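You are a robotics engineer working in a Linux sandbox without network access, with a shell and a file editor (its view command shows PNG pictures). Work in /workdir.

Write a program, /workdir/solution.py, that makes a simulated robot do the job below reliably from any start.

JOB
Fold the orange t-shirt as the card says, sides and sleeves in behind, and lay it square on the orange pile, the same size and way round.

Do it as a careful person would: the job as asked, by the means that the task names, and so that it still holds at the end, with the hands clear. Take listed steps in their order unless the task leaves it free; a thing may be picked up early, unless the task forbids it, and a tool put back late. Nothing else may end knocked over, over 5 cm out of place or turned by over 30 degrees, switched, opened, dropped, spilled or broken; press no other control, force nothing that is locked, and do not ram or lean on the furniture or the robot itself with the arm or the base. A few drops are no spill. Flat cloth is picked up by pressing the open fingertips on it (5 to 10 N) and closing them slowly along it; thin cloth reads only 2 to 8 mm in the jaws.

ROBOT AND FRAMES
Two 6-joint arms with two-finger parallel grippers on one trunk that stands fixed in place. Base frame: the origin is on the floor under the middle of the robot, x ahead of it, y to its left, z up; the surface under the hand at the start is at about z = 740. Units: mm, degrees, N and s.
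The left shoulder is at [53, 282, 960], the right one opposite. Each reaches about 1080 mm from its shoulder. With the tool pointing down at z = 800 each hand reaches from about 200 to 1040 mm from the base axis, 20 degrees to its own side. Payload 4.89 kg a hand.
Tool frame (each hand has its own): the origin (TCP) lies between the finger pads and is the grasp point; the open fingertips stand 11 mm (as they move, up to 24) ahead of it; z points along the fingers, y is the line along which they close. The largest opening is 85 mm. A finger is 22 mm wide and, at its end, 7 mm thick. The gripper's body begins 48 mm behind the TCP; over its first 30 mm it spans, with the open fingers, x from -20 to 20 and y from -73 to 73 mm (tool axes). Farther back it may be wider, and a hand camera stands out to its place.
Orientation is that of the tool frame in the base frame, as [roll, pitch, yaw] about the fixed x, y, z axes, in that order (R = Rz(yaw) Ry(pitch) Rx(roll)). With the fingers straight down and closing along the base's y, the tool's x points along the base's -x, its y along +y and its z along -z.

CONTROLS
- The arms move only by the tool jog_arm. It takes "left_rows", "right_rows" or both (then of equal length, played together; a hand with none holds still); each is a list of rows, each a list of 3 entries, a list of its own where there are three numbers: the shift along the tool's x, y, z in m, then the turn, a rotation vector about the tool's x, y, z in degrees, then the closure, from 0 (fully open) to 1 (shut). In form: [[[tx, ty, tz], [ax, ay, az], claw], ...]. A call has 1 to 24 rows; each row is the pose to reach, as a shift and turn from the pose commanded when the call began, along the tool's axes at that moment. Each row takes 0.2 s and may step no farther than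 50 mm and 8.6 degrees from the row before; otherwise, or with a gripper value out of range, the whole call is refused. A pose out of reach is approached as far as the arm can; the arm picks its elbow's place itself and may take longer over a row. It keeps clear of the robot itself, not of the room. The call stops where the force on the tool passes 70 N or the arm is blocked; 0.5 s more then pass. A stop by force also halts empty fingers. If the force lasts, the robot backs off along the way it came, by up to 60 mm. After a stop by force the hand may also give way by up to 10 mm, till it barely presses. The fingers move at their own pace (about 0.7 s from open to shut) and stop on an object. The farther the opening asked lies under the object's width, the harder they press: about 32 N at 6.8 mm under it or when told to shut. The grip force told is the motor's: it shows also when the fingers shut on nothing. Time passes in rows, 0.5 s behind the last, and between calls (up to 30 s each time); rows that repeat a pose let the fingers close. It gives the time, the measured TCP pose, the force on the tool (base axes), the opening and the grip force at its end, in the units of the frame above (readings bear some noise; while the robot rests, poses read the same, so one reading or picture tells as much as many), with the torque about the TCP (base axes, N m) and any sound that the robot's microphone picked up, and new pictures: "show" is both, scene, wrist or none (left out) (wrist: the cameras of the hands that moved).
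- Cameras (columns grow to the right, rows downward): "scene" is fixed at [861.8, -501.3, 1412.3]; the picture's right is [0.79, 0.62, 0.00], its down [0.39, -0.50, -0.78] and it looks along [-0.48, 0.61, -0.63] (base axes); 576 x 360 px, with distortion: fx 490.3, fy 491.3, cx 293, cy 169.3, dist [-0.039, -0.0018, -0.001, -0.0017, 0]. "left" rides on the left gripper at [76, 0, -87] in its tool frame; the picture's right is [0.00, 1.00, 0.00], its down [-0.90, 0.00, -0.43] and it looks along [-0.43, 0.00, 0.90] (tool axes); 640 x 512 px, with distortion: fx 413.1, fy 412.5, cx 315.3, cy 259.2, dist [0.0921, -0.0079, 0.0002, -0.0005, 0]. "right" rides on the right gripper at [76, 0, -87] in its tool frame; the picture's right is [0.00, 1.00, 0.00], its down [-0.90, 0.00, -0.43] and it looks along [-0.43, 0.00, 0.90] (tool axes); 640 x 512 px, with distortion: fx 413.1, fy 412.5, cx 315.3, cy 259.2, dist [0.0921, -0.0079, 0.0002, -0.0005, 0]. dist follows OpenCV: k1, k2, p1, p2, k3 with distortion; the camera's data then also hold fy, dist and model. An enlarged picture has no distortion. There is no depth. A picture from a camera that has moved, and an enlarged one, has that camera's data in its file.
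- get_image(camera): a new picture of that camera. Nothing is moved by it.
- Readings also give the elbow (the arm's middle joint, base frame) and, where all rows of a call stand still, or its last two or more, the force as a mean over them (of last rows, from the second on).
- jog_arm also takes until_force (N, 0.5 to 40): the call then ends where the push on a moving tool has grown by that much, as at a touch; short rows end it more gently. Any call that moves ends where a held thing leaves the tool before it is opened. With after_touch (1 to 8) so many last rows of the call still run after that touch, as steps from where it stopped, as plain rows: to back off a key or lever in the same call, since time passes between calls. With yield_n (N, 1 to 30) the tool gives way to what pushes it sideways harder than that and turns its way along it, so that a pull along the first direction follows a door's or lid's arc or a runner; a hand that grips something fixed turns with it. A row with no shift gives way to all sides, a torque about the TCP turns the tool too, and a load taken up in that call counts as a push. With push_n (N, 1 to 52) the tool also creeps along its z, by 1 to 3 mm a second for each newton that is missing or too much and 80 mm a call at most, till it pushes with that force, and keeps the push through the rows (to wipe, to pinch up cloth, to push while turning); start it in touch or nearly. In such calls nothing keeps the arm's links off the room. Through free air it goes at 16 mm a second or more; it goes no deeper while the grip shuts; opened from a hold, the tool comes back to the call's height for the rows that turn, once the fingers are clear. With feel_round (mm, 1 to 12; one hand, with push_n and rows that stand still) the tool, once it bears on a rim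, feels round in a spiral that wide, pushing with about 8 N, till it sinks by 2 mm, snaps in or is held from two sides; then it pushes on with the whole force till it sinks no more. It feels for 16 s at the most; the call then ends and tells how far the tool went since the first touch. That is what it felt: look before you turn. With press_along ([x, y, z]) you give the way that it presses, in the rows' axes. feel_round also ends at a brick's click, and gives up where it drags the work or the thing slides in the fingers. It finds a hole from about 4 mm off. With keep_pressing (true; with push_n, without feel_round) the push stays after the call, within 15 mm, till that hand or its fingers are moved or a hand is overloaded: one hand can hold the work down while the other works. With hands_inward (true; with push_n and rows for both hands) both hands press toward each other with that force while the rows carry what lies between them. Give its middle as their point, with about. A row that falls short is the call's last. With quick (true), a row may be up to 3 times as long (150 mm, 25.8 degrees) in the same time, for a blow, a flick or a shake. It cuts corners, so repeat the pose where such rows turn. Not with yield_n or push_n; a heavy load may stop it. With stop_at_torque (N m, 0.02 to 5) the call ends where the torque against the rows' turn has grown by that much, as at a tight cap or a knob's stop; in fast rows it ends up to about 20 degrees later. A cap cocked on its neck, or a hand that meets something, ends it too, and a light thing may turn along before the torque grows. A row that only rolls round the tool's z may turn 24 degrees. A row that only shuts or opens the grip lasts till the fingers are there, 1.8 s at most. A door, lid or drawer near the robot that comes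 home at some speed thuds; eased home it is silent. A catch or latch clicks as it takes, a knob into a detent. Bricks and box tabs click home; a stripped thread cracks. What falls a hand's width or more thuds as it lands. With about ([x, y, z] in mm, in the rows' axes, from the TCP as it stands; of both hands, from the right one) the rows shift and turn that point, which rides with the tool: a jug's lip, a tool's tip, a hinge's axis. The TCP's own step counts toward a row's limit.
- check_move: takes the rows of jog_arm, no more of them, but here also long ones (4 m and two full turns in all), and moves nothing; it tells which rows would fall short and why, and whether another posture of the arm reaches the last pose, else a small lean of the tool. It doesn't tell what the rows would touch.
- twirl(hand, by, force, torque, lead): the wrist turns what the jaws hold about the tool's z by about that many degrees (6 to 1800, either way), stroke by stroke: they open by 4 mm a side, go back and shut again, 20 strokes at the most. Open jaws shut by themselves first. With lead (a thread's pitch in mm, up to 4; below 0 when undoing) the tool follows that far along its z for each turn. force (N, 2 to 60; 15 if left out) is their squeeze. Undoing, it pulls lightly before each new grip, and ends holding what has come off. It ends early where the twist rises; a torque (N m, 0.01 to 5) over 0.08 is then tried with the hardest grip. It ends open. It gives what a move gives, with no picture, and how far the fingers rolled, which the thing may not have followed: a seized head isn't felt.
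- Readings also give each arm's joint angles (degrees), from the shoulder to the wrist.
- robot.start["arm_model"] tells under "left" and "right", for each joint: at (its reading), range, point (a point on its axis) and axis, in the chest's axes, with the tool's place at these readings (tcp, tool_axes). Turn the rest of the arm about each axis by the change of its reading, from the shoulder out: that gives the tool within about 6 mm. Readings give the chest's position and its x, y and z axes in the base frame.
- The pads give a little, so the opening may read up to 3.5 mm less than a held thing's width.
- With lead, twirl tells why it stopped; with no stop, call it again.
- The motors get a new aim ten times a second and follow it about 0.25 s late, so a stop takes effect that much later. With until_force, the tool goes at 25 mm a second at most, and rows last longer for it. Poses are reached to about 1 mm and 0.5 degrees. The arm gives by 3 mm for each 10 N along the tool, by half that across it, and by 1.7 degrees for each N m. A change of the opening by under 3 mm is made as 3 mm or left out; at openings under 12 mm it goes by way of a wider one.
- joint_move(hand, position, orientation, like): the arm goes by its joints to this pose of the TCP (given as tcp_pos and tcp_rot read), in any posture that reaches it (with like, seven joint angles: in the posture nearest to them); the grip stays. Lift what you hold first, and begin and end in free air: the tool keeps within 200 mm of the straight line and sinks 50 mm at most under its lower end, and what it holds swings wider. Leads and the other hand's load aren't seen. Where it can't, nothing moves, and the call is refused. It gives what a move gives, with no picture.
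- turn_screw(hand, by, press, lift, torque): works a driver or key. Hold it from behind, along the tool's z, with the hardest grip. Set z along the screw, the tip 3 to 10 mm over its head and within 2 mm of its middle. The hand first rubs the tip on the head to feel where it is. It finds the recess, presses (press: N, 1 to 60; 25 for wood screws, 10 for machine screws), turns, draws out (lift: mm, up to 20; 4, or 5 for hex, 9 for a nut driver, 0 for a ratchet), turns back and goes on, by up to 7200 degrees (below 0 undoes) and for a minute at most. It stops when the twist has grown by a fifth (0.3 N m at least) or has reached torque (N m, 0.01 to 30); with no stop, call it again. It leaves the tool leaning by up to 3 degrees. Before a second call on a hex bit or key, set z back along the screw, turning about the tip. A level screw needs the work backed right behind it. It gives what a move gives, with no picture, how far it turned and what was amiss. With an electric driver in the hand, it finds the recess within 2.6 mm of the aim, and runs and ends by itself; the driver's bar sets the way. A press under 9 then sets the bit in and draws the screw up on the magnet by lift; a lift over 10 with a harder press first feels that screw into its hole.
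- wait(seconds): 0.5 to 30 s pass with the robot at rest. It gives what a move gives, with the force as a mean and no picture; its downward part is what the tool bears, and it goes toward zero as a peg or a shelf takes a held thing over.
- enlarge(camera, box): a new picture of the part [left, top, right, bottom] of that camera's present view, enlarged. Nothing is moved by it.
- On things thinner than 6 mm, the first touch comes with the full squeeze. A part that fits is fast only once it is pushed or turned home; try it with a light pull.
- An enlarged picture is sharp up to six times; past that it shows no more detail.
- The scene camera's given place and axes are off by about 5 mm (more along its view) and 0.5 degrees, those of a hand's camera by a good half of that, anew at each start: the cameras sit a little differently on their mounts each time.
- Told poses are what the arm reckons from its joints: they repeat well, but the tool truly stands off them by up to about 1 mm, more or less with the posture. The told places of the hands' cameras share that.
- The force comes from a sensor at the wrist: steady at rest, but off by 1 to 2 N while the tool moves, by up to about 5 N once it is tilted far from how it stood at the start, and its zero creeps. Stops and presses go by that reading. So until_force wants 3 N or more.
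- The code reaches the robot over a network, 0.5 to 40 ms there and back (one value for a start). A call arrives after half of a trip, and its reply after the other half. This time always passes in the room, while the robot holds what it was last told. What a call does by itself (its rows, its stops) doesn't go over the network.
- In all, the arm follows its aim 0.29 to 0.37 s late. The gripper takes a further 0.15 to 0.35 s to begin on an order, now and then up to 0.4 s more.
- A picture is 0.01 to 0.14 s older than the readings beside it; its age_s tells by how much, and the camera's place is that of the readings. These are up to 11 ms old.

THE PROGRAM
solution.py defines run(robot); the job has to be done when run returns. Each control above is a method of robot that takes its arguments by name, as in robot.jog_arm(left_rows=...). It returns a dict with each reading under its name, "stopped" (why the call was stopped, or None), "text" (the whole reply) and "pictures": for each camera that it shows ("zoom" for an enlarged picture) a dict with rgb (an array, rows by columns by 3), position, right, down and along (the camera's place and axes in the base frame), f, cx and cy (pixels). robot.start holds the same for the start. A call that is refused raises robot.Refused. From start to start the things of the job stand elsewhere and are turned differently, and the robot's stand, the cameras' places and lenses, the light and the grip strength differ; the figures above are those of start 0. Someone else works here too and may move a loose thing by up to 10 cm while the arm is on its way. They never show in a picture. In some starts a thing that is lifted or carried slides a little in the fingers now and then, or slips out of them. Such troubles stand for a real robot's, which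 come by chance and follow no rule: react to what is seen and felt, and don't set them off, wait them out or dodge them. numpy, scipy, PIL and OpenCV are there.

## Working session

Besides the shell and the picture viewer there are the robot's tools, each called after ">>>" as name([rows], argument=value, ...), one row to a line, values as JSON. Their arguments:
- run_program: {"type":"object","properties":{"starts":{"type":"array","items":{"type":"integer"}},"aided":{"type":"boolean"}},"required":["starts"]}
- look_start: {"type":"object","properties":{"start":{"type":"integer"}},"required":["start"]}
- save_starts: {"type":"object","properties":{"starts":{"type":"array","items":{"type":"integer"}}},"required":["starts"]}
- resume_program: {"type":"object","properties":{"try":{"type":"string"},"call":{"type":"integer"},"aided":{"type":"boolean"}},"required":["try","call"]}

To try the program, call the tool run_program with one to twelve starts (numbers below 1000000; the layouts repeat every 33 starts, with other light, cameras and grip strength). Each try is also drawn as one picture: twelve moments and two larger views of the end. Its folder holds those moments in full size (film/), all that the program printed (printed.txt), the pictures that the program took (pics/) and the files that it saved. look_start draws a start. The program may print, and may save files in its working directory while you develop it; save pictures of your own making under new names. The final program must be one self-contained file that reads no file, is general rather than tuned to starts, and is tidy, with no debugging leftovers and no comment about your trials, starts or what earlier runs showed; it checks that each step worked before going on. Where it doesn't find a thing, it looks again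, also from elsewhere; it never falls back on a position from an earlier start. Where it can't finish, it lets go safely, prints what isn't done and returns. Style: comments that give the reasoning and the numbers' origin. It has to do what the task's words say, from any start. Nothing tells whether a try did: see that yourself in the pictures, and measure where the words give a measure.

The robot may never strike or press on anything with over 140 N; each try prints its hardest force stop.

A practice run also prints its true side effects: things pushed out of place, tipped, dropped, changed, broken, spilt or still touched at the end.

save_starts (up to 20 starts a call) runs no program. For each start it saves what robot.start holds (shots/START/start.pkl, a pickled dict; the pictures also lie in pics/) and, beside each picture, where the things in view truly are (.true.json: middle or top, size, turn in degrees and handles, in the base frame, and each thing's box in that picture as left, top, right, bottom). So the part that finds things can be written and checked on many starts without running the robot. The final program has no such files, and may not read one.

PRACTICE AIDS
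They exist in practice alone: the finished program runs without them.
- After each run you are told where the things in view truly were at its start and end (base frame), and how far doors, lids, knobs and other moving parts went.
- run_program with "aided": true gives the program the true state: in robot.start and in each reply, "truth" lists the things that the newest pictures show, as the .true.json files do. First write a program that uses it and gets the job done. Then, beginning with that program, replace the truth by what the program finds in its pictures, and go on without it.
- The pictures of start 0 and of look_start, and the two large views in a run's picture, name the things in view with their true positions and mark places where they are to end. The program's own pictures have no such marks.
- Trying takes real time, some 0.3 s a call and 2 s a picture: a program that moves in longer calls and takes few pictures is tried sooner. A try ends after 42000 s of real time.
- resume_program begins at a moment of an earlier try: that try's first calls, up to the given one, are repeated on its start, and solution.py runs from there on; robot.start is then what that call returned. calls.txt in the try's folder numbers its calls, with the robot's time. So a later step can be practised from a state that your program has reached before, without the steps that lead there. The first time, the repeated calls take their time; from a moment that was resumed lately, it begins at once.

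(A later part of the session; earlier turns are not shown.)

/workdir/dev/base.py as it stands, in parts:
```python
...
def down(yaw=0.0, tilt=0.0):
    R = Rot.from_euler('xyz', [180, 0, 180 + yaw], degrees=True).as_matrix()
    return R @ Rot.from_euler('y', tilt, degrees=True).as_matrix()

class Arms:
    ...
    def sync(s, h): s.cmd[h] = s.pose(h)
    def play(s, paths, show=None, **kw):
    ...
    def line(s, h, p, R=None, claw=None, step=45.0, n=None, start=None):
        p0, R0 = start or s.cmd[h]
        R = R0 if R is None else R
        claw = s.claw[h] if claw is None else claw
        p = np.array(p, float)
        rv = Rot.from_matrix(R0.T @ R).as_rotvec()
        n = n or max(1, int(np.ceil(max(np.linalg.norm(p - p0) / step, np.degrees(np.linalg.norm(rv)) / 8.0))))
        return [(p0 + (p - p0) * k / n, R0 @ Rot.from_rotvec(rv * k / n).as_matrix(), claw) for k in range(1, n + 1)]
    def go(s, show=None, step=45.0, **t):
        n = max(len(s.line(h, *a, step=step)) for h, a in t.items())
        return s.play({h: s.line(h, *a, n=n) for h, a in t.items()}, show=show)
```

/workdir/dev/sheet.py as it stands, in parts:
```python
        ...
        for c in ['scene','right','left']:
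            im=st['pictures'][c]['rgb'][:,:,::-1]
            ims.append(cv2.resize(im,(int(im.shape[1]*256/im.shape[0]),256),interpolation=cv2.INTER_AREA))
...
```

>>> run_program(starts=[0], aided=true)

```text
start 0: the program ran to its end; ended at 9 s after 4 calls; force stops 0; side effects: none; picture: runs/004_start0/film.png
truly, at the start (base frame, mm): orange t-shirt middle [658.0, 19.0, 742.0], its own corners (two of the hem, then the upper outer ends) [[400.0, -103.0, 742.0], [461.0, 225.0, 742.0], [817.0, 246.0, 743.0], [725.0, -250.0, 743.0]], the middle of its top edge [857.0, -18.0, 742.0], 100% lying open; folded orange t-shirt middle [675.0, -403.0, 792.0], turned -92.0 degrees; folded orange t-shirt middle [681.0, -399.0, 771.0], turned -91.0 degrees; folded orange t-shirt middle [675.0, -407.0, 750.0], turned -94.0 degrees
truly, at the end (base frame, mm): orange t-shirt middle [658.0, 19.0, 742.0], its own corners (two of the hem, then the upper outer ends) [[400.0, -103.0, 742.0], [461.0, 225.0, 742.0], [817.0, 246.0, 743.0], [725.0, -250.0, 743.0]], the middle of its top edge [857.0, -18.0, 742.0], 100% lying open; folded orange t-shirt middle [675.0, -403.0, 792.0], turned -92.0 degrees; folded orange t-shirt middle [681.0, -399.0, 771.0], turned -91.0 degrees; folded orange t-shirt middle [675.0, -407.0, 750.0], turned -94.0 degrees
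.0], [0.0001, 0.0, 1.0]]
time_s: 3.1
left_tcp_pos: [559.7, 250.1, 1150.1]
left_tcp_rot: [-180.0, 0.0, 180.0]
left_wrist_force: [-0.6, 0.4, -0.2]
left_ft_torque: [-0.06, -0.08, 0.0]
left_opening: 85.3
left_grasp_force: 0.1
left_joint angles: [4.1, 2.5, 0.0, 86.4, 88.9, 90.0, 4.0]
left_elbow: [78.0, 411.9, 1385.1]
right_tcp_pos: [620.2, -150.2, 1049.6]
right_tcp_rot: [-179.8, 34.9, -180.0]
right_wrist_force: [-0.2, 0.7, 1.9]
right_ft_torque: [-0.13, 0.06, -0.04]
right_opening: 85.3
right_grasp_force: 0.0
right_joint angles: [17.2, 7.5, 0.0, 111.2, 152.5, 99.9, 14.2]
right_elbow: [111.3, -396.9, 1381.1]
right joints allow a turn about the tool's z of: [160.0, -190.0]
chest position: [0.1, 0.1, 960.1]
chest axes: [[1.0, 0.0, -0.0001], [0.0, 1.0, 0.0], [0.0001, 0.0, 1.0]]
time_s: 6.1
left_tcp_pos: [596.4, 45.1, 1243.0]
left_tcp_rot: [179.9, -18.4, -180.0]
left_wrist_force: [-0.8, 0.4, -0.2]
left_ft_torque: [-0.06, -0.08, 0.01]
left_opening: 85.3
left_grasp_force: 0.0
left_joint angles: [20.7, 46.6, 0.0, 3.7, 33.0, 83.7, 19.7]
left_elbow: [346.2, 304.0, 1251.9]
left hand out of reach, approached as far as the arm can: row 7 (row 7: joint 3 at its end (1 is at the shoulder); short by 17.0 mm and 1.0 degrees)
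right_tcp_pos: [560.9, -300.0, 1249.5]
right_tcp_rot: [179.8, -20.0, -179.9]
right_wrist_force: [-0.8, -0.9, -0.3]
right_ft_torque: [0.13, -0.07, -0.05]
right_opening: 85.3
right_grasp_force: 0.2
right_joint angles: [-1.4, 16.7, 0.0, 51.7, 48.4, 90.4, -1.4]
right_elbow: [181.9, -416.0, 1366.9]
left joints allow a turn about the tool's z of: [190.0, -150.0]
right joints allow a turn about the tool's z of: [170.0, -170.0]
chest position: [-0.0, 0.1, 960.1]
chest axes: [[1.0, 0.0, 0.0001], [0.0, 1.0, 0.0], [-0.0001, 0.0, 1.0]]
time_s: 9.0
left_tcp_pos: [596.5, 45.0, 1242.9]
left_tcp_rot: [179.9, -18.4, -180.0]
left_wrist_force: [0.1, -0.2, 0.6]
left_ft_torque: [0.02, 0.0, -0.01]
left_opening: 85.3
left_grasp_force: 0.1
left_joint angles: [20.7, 46.6, 0.0, 3.7, 33.0, 83.7, 19.7]
left_elbow: [347.1, 304.0, 1251.8]
right_tcp_pos: [600.4, -399.1, 1000.3]
right_tcp_rot: [-180.0, -25.2, 179.9]
right_wrist_force: [-1.0, -1.4, -0.7]
right_ft_torque: [0.2, -0.07, -0.11]
right_opening: 85.3
right_grasp_force: 0.1
right_joint angles: [-10.2, 21.8, 0.0, 81.9, 78.9, 94.2, -9.1]
right_elbow: [217.2, -441.0, 1354.9]
right joints allow a turn about the tool's z of: [180.0, -160.0]
chest position: [0.1, 0.1, 960.1]
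chest axes: [[1.0, 0.0, 0.0], [0.0, 1.0, 0.0], [0.0, 0.0, 1.0]]
```

```bash
cd /workdir; ls -R runs/004_start0 | head -50; cat runs/004_start0/calls.txt | cut -c1-200; cd runs/004_start0/pics; python3 -c "
import cv2,numpy as np,glob
fs=[f for f in sorted(glob.glob('*.png')) if 'scene' not in f and not f.startswith('000')]
print(fs)
ims=[cv2.imread(f)[::-1,::-1] for f in fs]
while len(ims)%3: ims.append(ims[0]*0)
cv2.imwrite('/workdir/dev/v.png',np.vstack([np.hstack(ims[i:i+3]) for i in range(0,len(ims),3)]))
"
```

```text
runs/004_start0:
calls.txt
film
film.png
pics
printed.txt
solution.py

runs/004_start0/film:
00_0s.png
01_0s.png
02_1s.png
03_1s.png
04_1s.png
05_1s.png
06_6s.png
07_6s.png
08_6s.png
09_6s.png
10_9s.png
11_9s.png

runs/004_start0/pics:
000_left.json
000_left.png
000_right.json
000_right.png
000_scene.json
000_scene.png
001_left.json
001_left.png
001_right.json
001_right.png
001_scene.json
001_scene.png
002_right.json
002_right.png
003_left.json
003_left.png
003_right.json
003_right.png
003_scene.json
003_scene.png
004_right.json
004_right.png
1 1.5 s jog_arm
2 3.1 s jog_arm
3 6.1 s jog_arm
4 9.0 s jog_arm
['001_left.png', '001_right.png', '002_right.png', '003_left.png', '003_right.png', '004_right.png']
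```

View /workdir/dev/v.png

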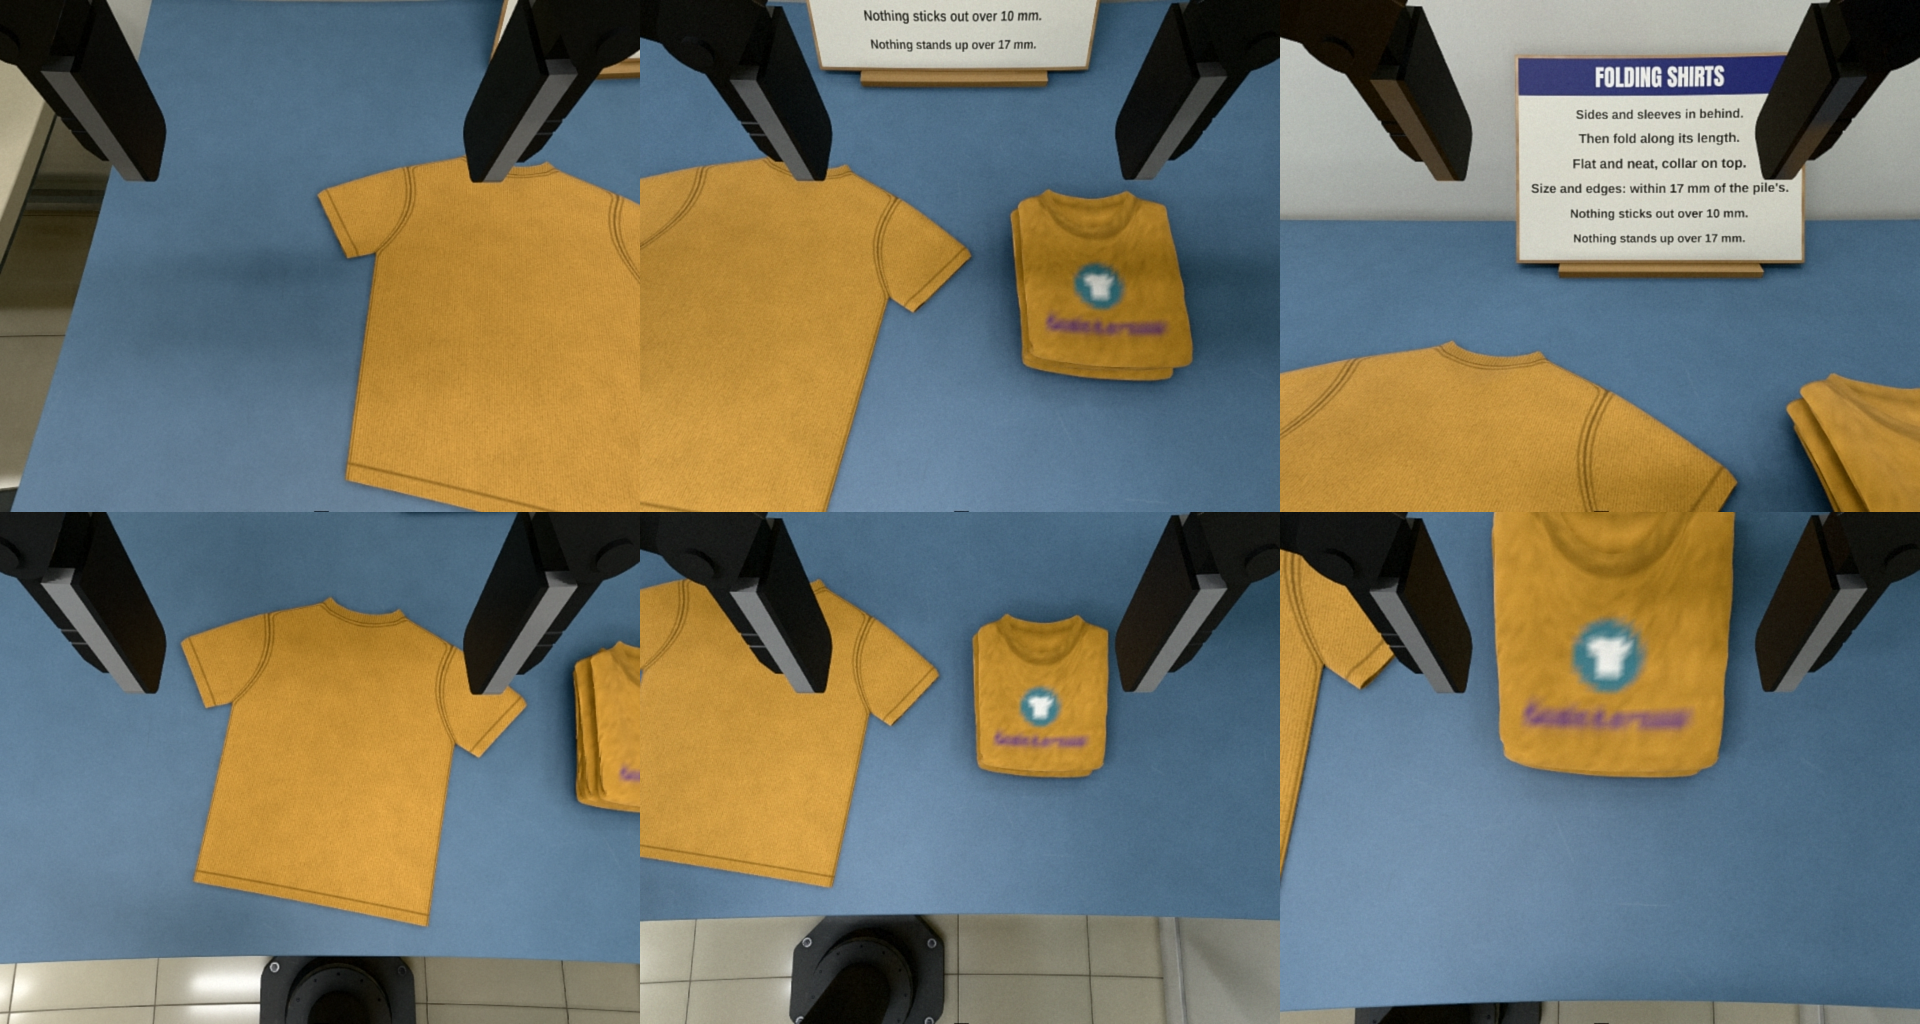

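View /workdir/runs/004_start0/film.png

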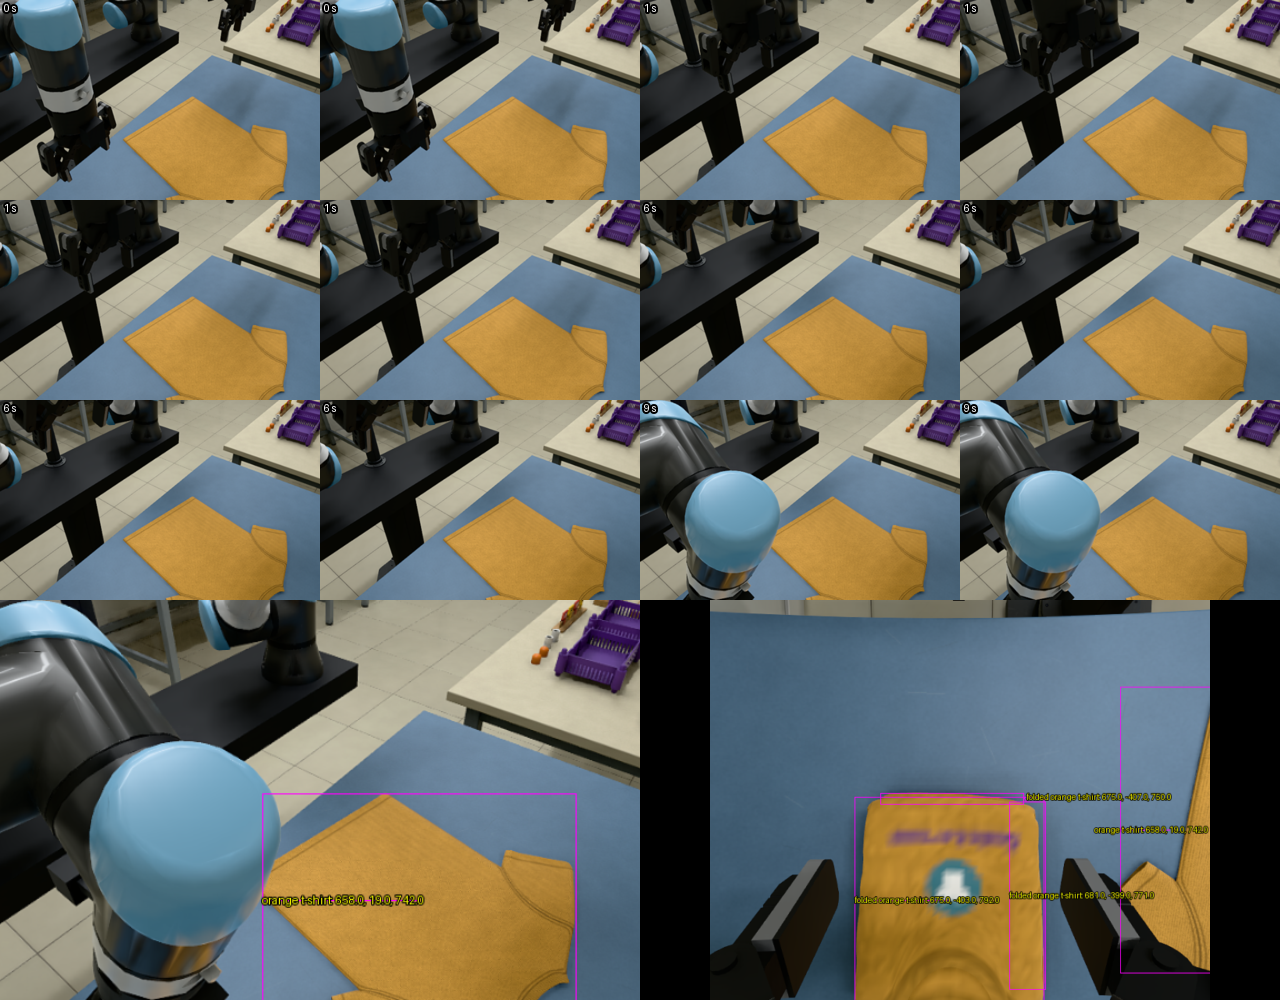

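```bash
cd /workdir; cat > dev/vis.py <<'E'
import numpy as np, cv2, json, glob, sys, os
def load(path):
    c=json.load(open(path[:-4]+'.json')); c={k:(np.array(v,float) if isinstance(v,list) else v) for k,v in c.items()}
    c['rgb']=cv2.imread(path)[:,:,::-1].copy(); return c
def project(c,P):
    d=np.asarray(P,float)-c['position']; z=d@c['along']; x=d@c['right']/z; y=d@c['down']/z
    k1,k2,p1,p2,k3=c.get('dist',[0]*5); r2=x*x+y*y; g=1+k1*r2+k2*r2*r2+k3*r2**3
    xd=x*g+2*p1*x*y+p2*(r2+2*x*x); yd=y*g+p1*(r2+2*y*y)+2*p2*x*y
    u=c['f']*xd+c['cx']; v=c.get('fy',c['f'])*yd+c['cy']; bad=(z<=0)|(r2>2)
    return np.where(bad,-1e4,u),np.where(bad,-1e4,v)
def ortho(c,ctr,z,half=(300,300),ang=0,s=1.0):
    a=np.radians(ang); U=np.array([np.cos(a),np.sin(a),0]); V=np.array([-np.sin(a),np.cos(a),0])
    uu,vv=np.meshgrid(np.arange(half[0],-half[0],-1/s),np.arange(half[1],-half[1],-1/s),indexing='ij')
    P=np.array([ctr[0],ctr[1],z])+uu[...,None]*U+vv[...,None]*V
    u,v=project(c,P); return cv2.remap(c['rgb'],u.astype('f4'),v.astype('f4'),cv2.INTER_LINEAR)
def sheet(fs,out='/workdir/dev/v.png',cols=3,w=640,flip=True):
    ims=[]
    for f in fs:
        im=cv2.imread(f)
        if flip and 'scene' not in f and 'film' not in f: im=im[::-1,::-1]
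        h=int(w*0.8); sc=min(w/im.shape[1],h/im.shape[0]); im=cv2.resize(im,None,fx=sc,fy=sc,interpolation=cv2.INTER_AREA)
        o=np.zeros((h,w,3),'u1'); o[:im.shape[0],:im.shape[1]]=im[:h,:w]
        cv2.putText(o,os.path.basename(f)[:-4],(5,18),0,0.6,(255,255,255),2); ims.append(o)
    while len(ims)%cols: ims.append(ims[0]*0)
    cv2.imwrite(out,np.vstack([np.hstack(ims[i:i+cols]) for i in range(0,len(ims),cols)]))
if __name__=='__main__':
    run=sorted(glob.glob('/workdir/runs/*'))[-1] if sys.argv[1]=='last' else glob.glob('/workdir/runs/'+sys.argv[1]+'*')[0]
    fs=[f for f in sorted(glob.glob(run+'/pics/*.png')) if not os.path.basename(f).startswith('000')]
    pat=sys.argv[2].split(',') if len(sys.argv)>2 else ['left','right','zoom']
    fs=[f for f in fs if any(p in os.path.basename(f) for p in pat)]
    cols=int(sys.argv[3]) if len(sys.argv)>3 else 3
    print(run,len(fs)); sheet(fs,cols=cols,w=min(640,1600//cols))
E
cd dev; python3 -c "
from vis import *
c=load('../runs/004_start0/pics/003_left.png')
h=np.array([430.5,61]);n=np.array([857,-18]);u=(n-h)/np.linalg.norm(n-h);ang=np.degrees(np.arctan2(u[1],u[0]))
a=ortho(c,h+u*225,742,(260,280),ang,1.5).copy()
for k in range(0,451,50): cv2.line(a,(0,int((485-k)*1.5)),(840,int((485-k)*1.5)),(255,255,255),1); cv2.putText(a,str(k),(0,int((485-k)*1.5)),0,.5,(255,255,255))
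for k in range(-250,251,50): cv2.line(a,(int((280-k)*1.5),0),(int((280-k)*1.5),780),(255,255,255),1)
c=load('../runs/004_start0/pics/003_right.png')
b=ortho(c,[675,-403],800,(130,130),-2,3).copy()
cv2.rectangle(b,(int((130-94.5)*3),int((130-114.5)*3)),(int((130+94.5)*3),int((130+114.5)*3)),(255,255,255),1)
cv2.imwrite('v.png',np.hstack([a,b])[:,:,::-1])
"
cd ..; cat dev/base.py > solution.py; cat >> solution.py <<'E'

def look_at(cam_pos, target, hint=(1, 0, 0)):
    a = np.array(target, float) - cam_pos; a /= np.linalg.norm(a)
    d = np.array(hint, float); d -= a * (d @ a); d /= np.linalg.norm(d)
    C = np.column_stack([np.cross(d, a), d, a])
    T = np.array([[0, 1, 0], [-0.903, 0, -0.43], [-0.43, 0, 0.903]]).T
    R = C @ T.T
    R = Rot.from_matrix(R).as_matrix()
    return np.array(cam_pos) - R @ np.array([76, 0, -87.]), R

def brief(r, h, tag=''):
    print(tag, r['time_s'], h, r[h+'_tcp_pos'], 'F', r[h+'_wrist_force'], 'open', r[h+'_opening'], 'g', r[h+'_grasp_force'], r['stopped'])
    for t in r.get('truth', []) if isinstance(r.get('truth'), list) else []:
        if t['name'] == 'orange t-shirt': print('    ', {k: v for k, v in t.items() if k not in ('box', 'name')})

def run(robot):
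    import time
    A = Arms(robot)
    print(robot.start.get('truth'))
    h = np.array([430.5, 61, 0]); n = np.array([857, -18, 0]); U = (n - h) / np.linalg.norm(n - h); V = np.cross([0, 0, 1], U)
    yaw = np.degrees(np.arctan2(U[1], U[0]))
    W = lambda u, v, z: h + u * U + v * V + np.array([0, 0, z])
    g = W(15, 160, 0)
    pr, Rr = look_at(W(-20, -130, 930), W(15, 130, 760), hint=(0, 0, 1))
    r = A.go(left=(W(15, 160, 790), down(yaw), 0.55), right=(W(20, -100, 950), down(yaw + 90)), show='wrist')
    r = A.go(right=(pr, Rr), show='wrist'); print(r['text'])
    r = A.play({'left': A.line('left', W(15, 160, 750), step=4)}, until_force=4, show='wrist'); brief(r, 'left', 'touch')
    A.sync('left')
    p, R = A.cmd['left']
    r = A.play({'left': [(p, R, 0.55)] * 4 + [(p, R, c) for c in np.linspace(0.55, 1, 10)] + [(p, R, 1)] * 2}, push_n=7, show='wrist'); brief(r, 'left', 'shut')
    robot.get_image(camera='right')
    A.sync('left')
    for k, th in enumerate([40, 90, 130, 165]):
        t = np.radians(th)
        r = A.go(left=(W(15, 94 + 62 * np.cos(t), 764 + 55 * np.sin(t)),), step=15, show='wrist'); brief(r, 'left', th)
        robot.get_image(camera='right')
    p, R = A.cmd['left']
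    r = A.play({'left': [(p, R, c) for c in np.linspace(1, 0.7, 5)] + A.line('left', p + [0, 0, 80], claw=0.7, step=15)}, show='wrist'); brief(r, 'left', 'rel')
    robot.get_image(camera='right')
E
```

```text
(no output)
```

View /workdir/dev/v.png

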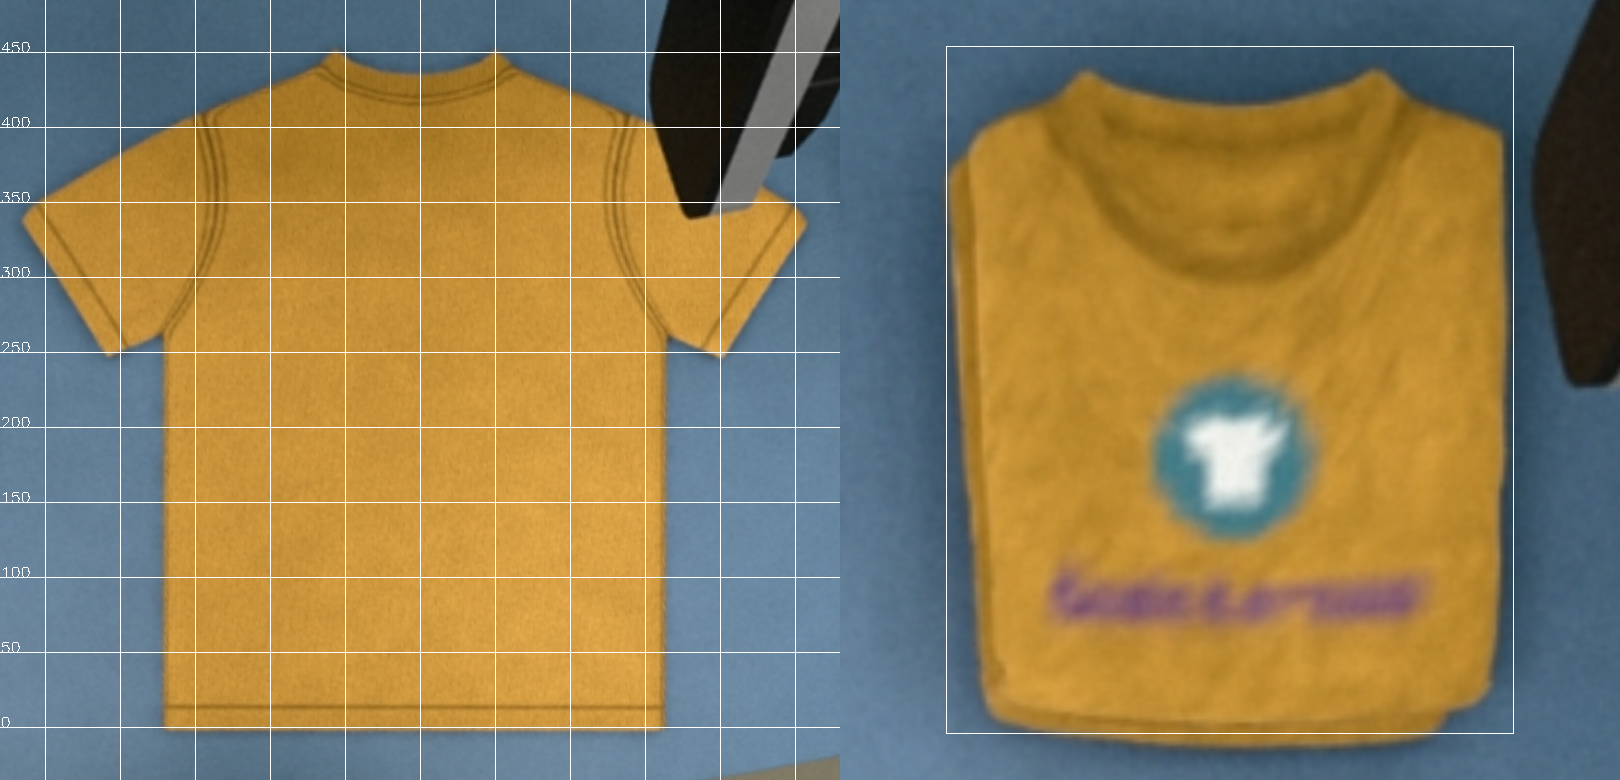

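>>> run_program(starts=[0], aided=true)

```text
start 0: the program ran to its end; ended at 21 s after 15 calls; force stops 0; side effects: none; picture: runs/005_start0/film.png
truly, at the start (base frame, mm): orange t-shirt middle [658.0, 19.0, 742.0], its own corners (two of the hem, then the upper outer ends) [[400.0, -103.0, 742.0], [461.0, 225.0, 742.0], [817.0, 246.0, 743.0], [725.0, -250.0, 743.0]], the middle of its top edge [857.0, -18.0, 742.0], 100% lying open; folded orange t-shirt middle [675.0, -403.0, 792.0], turned -92.0 degrees; folded orange t-shirt middle [681.0, -399.0, 771.0], turned -91.0 degrees; folded orange t-shirt middle [675.0, -407.0, 750.0], turned -94.0 degrees
truly, at the end (base frame, mm): orange t-shirt middle [648.0, 16.0, 744.0], its own corners (two of the hem, then the upper outer ends) [[392.0, -84.0, 742.0], [442.0, 99.0, 755.0], [768.0, 232.0, 742.0], [711.0, -244.0, 742.0]], the middle of its top edge [851.0, -16.0, 742.0], 91% lying open
.0, 742.0], [461.0, 224.0, 743.0], [817.0, 246.0, 743.0], [725.0, -250.0, 743.0]], 'lies_open': 1.0, 'neck': [857.0, -18.0, 742.0]}
shut 12.3 left [474.7, 215.2, 766.1] F [-0.3, -2.1, 6.2] open 2.7 g 31.3 None
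     {'centre': [654.0, 27.0, 742.0], 'corners': [[819.0, 247.0, 741.0], [461.0, 217.0, 744.0], [392.0, -84.0, 742.0], [711.0, -244.0, 742.0]], 'top_z': 753.0, 'own_corners': [[392.0, -84.0, 742.0], [463.0, 218.0, 742.0], [819.0, 247.0, 741.0], [711.0, -244.0, 742.0]], 'lies_open': 1.0, 'neck': [852.0, -17.0, 742.0]}
40 13.6 left [470.6, 198.1, 797.6] F [0.2, 0.2, 0.6] open 2.7 g 31.3 None
     {'centre': [654.0, 26.0, 743.0], 'corners': [[817.0, 249.0, 742.0], [457.0, 200.0, 775.0], [392.0, -84.0, 742.0], [711.0, -244.0, 742.0]], 'top_z': 784.0, 'own_corners': [[392.0, -84.0, 742.0], [459.0, 201.0, 773.0], [817.0, 249.0, 742.0], [711.0, -244.0, 742.0]], 'lies_open': 1.0, 'neck': [852.0, -16.0, 742.0]}
90 15.1 left [461.8, 151.2, 816.3] F [-0.5, 0.5, -0.2] open 2.7 g 31.8 None
     {'centre': [651.0, 22.0, 745.0], 'corners': [[848.0, 129.0, 742.0], [448.0, 168.0, 746.0], [392.0, -84.0, 742.0], [700.0, -249.0, 743.0]], 'top_z': 803.0, 'own_corners': [[392.0, -84.0, 742.0], [450.0, 154.0, 792.0], [795.0, 244.0, 742.0], [711.0, -244.0, 742.0]], 'lies_open': 0.97, 'neck': [852.0, -16.0, 742.0]}
130 16.3 left [454.7, 111.2, 802.9] F [0.2, 0.5, 0.2] open 2.7 g 32.1 None
     {'centre': [649.0, 18.0, 745.0], 'corners': [[878.0, 35.0, 742.0], [446.0, 157.0, 745.0], [392.0, -84.0, 742.0], [700.0, -249.0, 743.0]], 'top_z': 789.0, 'own_corners': [[392.0, -84.0, 742.0], [443.0, 114.0, 779.0], [779.0, 237.0, 742.0], [711.0, -244.0, 742.0]], 'lies_open': 0.93, 'neck': [851.0, -15.0, 742.0]}
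165 17.6 left [450.9, 92.2, 775.1] F [-0.5, 0.4, 1.1] open 2.7 g 31.9 None
     {'centre': [648.0, 16.0, 744.0], 'corners': [[877.0, 35.0, 742.0], [444.0, 151.0, 752.0], [392.0, -84.0, 742.0], [700.0, -249.0, 743.0]], 'top_z': 770.0, 'own_corners': [[392.0, -84.0, 742.0], [439.0, 95.0, 751.0], [768.0, 232.0, 742.0], [711.0, -244.0, 742.0]], 'lies_open': 0.91, 'neck': [851.0, -15.0, 742.0]}
rel 20.6 left [451.0, 91.3, 855.2] F [-0.3, -0.1, -0.5] open 26.0 g 0.0 None
     {'centre': [648.0, 16.0, 744.0], 'corners': [[877.0, 35.0, 742.0], [445.0, 152.0, 752.0], [392.0, -84.0, 742.0], [700.0, -249.0, 743.0]], 'top_z': 770.0, 'own_corners': [[392.0, -84.0, 742.0], [442.0, 99.0, 755.0], [768.0, 232.0, 742.0], [711.0, -244.0, 742.0]], 'lies_open': 0.91, 'neck': [851.0, -16.0, 742.0]}
```

```bash
cd /workdir; python3 dev/vis.py last left,right 4
```

```text
/workdir/runs/005_start0 16
```

View /workdir/dev/v.png

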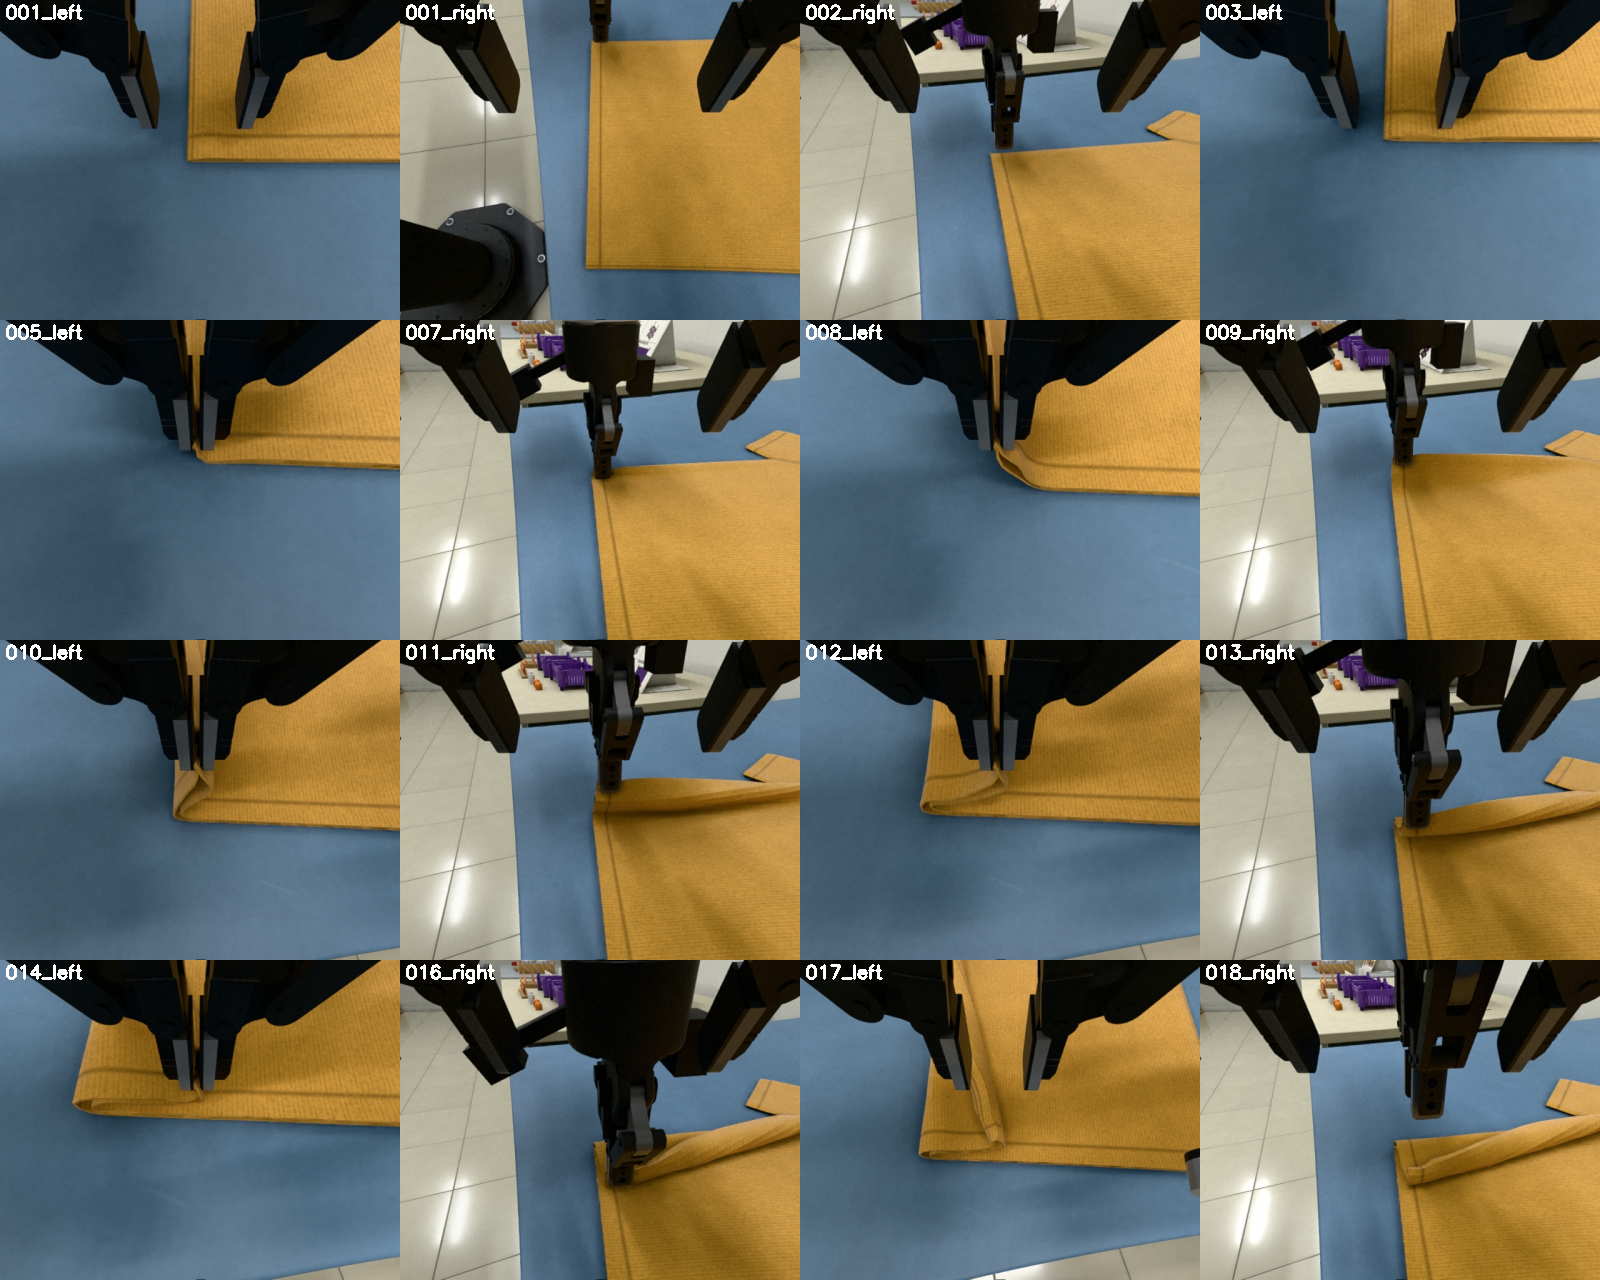

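```bash
cd /workdir; cat runs/005_start0/printed.txt | grep -v "^ *{" | grep -E "touch|shut|allow|short"; cat runs/005_start0/calls.txt; python3 -c "
import cv2,numpy as np
o=[]
for f in ['005_left','008_left','010_left','012_left','014_left','017_left']:
    im=cv2.imread(f'runs/005_start0/pics/{f}.png')[::-1,::-1][100:340,110:430]
    o.append(cv2.resize(im,None,fx=1.6,fy=1.6,interpolation=cv2.INTER_CUBIC))
cv2.imwrite('dev/v.png',np.vstack([np.hstack(o[:3]),np.hstack(o[3:])]))"
```

```text
right joints allow a turn about the tool's z of: [210.0, -130.0]
touch 6.5 left [474.7, 215.6, 765.2] F [-0.5, 0.6, 2.4] open 38.4 g 0.1 stopped in row 8 (left hand): the force on the tool changed by as much as was asked; the commanded pose now lies on the row's line, as far along as the tool got
shut 12.3 left [474.7, 215.2, 766.1] F [-0.3, -2.1, 6.2] open 2.7 g 31.3 None
1 2.7 s jog_arm
2 4.3 s jog_arm
3 6.5 s jog_arm
4 12.3 s jog_arm
5 12.4 s get_image
6 13.6 s jog_arm
7 13.6 s get_image
8 15.1 s jog_arm
9 15.1 s get_image
10 16.3 s jog_arm
11 16.3 s get_image
12 17.6 s jog_arm
13 17.6 s get_image
14 20.6 s jog_arm
15 20.6 s get_image
```

View /workdir/dev/v.png

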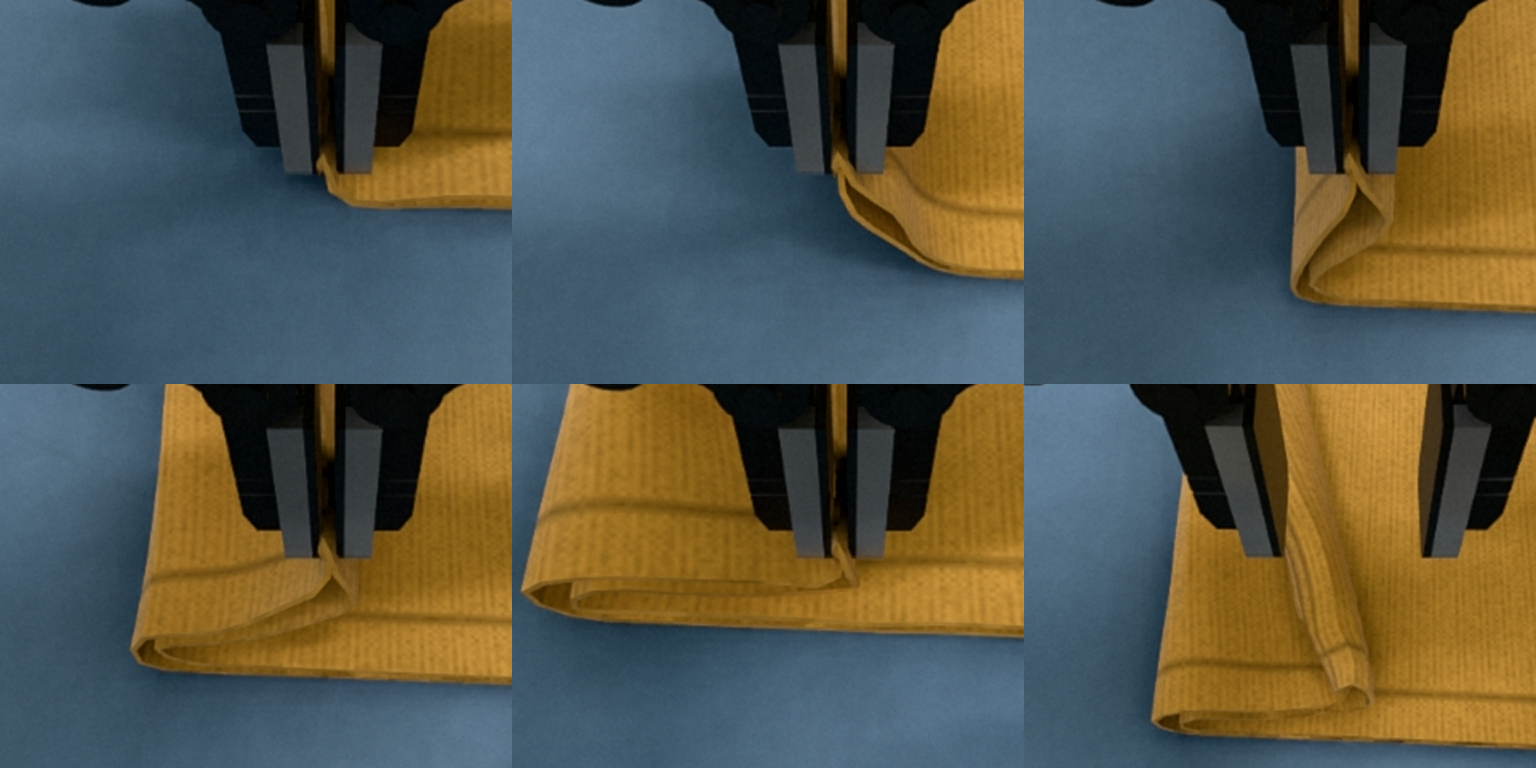

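```bash
cd /workdir/dev; cat > chk.py <<'E'
from vis import *
import pickle
from scipy.spatial.transform import Rotation as Rot
tiles=[]
for s in range(33):
    st=pickle.load(open(f'../shots/{s}/start.pkl','rb'))
    out=[]
    for h in ['left','right']:
        c=st['pictures'][h]; im=c['rgb']
        R=Rot.from_euler('xyz',st[h+'_tcp_rot'],degrees=True).as_matrix(); p=np.array(st[h+'_tcp_pos'])
        w=st[h+'_opening']/2
        u,v=project(c,[p+R@np.array([11,-w,11]),p+R@np.array([11,w,11])])
        dark=cv2.GaussianBlur(im,(3,3),0).astype(int)
        m=((dark.max(2)-dark.min(2))<22)|(dark.max(2)<45)
        res=[]
        for k in range(2):
            x0=int(u[k])+(-14 if k==0 else 14); col=m[300:380,x0-2:x0+3].mean(1)>0.5
            y=300+np.argmax(col)
            row=m[y+3,int(u[k])-20:int(u[k])+20]
            x=int(u[k])-20+(np.where(row)[0].max() if k==0 else np.where(row)[0].min()) if row.any() else -1
            res+=[round(x-u[k],1),round(y-v[k],1)]
        out.append((round(c['f']),np.round(R.T@(c['position']-p),0).tolist(),[float(a) for a in res]))
    if s<14: print(s,out)
    a=np.zeros((500,700,3),'u1')
    for k in ['scene','left','right']:
        o=ortho(st['pictures'][k],[650,-50],741,(500,700),0,0.5); ok=o.max(2)>60; a[ok]=o[ok]
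    for x in range(200,1200,100): cv2.line(a,(0,(1150-x)//2),(700,(1150-x)//2),(255,255,255),1); cv2.putText(a,str(x),(0,(1150-x)//2),0,.6,(255,255,255),2)
    cv2.putText(a,str(s),(600,40),0,1.2,(255,0,0),3)
    tiles.append(cv2.resize(a,None,fx=.55,fy=.55,interpolation=cv2.INTER_AREA))
sel=[tiles[i] for i in (0,5,6,9,10,18,25,27,29,31,32,21)]
cv2.imwrite('v.png',np.vstack([np.hstack(sel[i:i+4]) for i in range(0,12,4)])[:,:,::-1])
E
python3 chk.py
```

```text
0 [(413, [76.0, 0.0, -86.0], [6.5, 11.5, 11.7, 10.3]), (413, [76.0, 0.0, -87.0], [-6.8, 15.8, -13.1, 15.8])]
1 [(413, [76.0, 0.0, -86.0], [-8.7, 3.4, -5.7, 2.0]), (413, [76.0, 0.0, -88.0], [6.2, 9.3, 8.7, 9.8])]
2 [(413, [76.0, 0.0, -86.0], [9.2, -5.4, 8.4, 13.6]), (413, [75.0, -0.0, -88.0], [-14.9, 23.0, -6.2, 17.8])]
3 [(413, [76.0, 0.0, -86.0], [17.2, 6.4, 6.9, -0.1]), (413, [76.0, -0.0, -87.0], [11.4, 7.0, -7.6, 7.4])]
4 [(413, [76.0, -0.0, -86.0], [14.4, 5.6, 4.2, 0.5]), (413, [76.0, 0.0, -87.0], [0.9, -0.6, -8.9, 1.7])]
5 [(413, [76.0, 0.0, -87.0], [1.8, 11.5, -1.3, 2.1]), (413, [76.0, 0.0, -87.0], [-9.0, 20.8, 2.9, 21.7])]
6 [(413, [76.0, -0.0, -86.0], [-8.2, 5.0, -9.2, 4.2]), (413, [75.0, 1.0, -88.0], [-3.9, 9.4, -3.9, 9.7])]
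7 [(413, [76.0, 0.0, -86.0], [-6.5, 11.2, -13.6, 9.2]), (413, [76.0, 0.0, -88.0], [-9.8, 12.9, -8.0, 13.9])]
8 [(413, [76.0, 0.0, -86.0], [8.6, -4.6, -9.0, -2.8]), (413, [76.0, 0.0, -87.0], [-4.3, 8.1, 4.7, 9.1])]
9 [(413, [76.0, 0.0, -86.0], [-4.7, -4.7, -8.6, -7.5]), (413, [76.0, 0.0, -87.0], [0.5, 7.8, 11.6, 10.0])]
10 [(413, [76.0, -0.0, -86.0], [5.2, 9.2, -6.7, 10.5]), (413, [75.0, 0.0, -87.0], [0.1, 11.0, -468.4, 6.5])]
11 [(413, [76.0, -0.0, -86.0], [13.8, 11.3, -6.6, 8.4]), (413, [75.0, 0.0, -87.0], [5.8, 10.6, 7.1, 13.7])]
12 [(413, [76.0, 0.0, -86.0], [-1.1, 10.2, 9.7, 6.3]), (413, [76.0, 0.0, -87.0], [18.2, -4.3, 2.9, 15.8])]
13 [(413, [76.0, 0.0, -86.0], [-7.1, 15.8, -4.3, 15.5]), (413, [76.0, 0.0, -88.0], [0.3, 14.2, -4.9, 16.7])]
```

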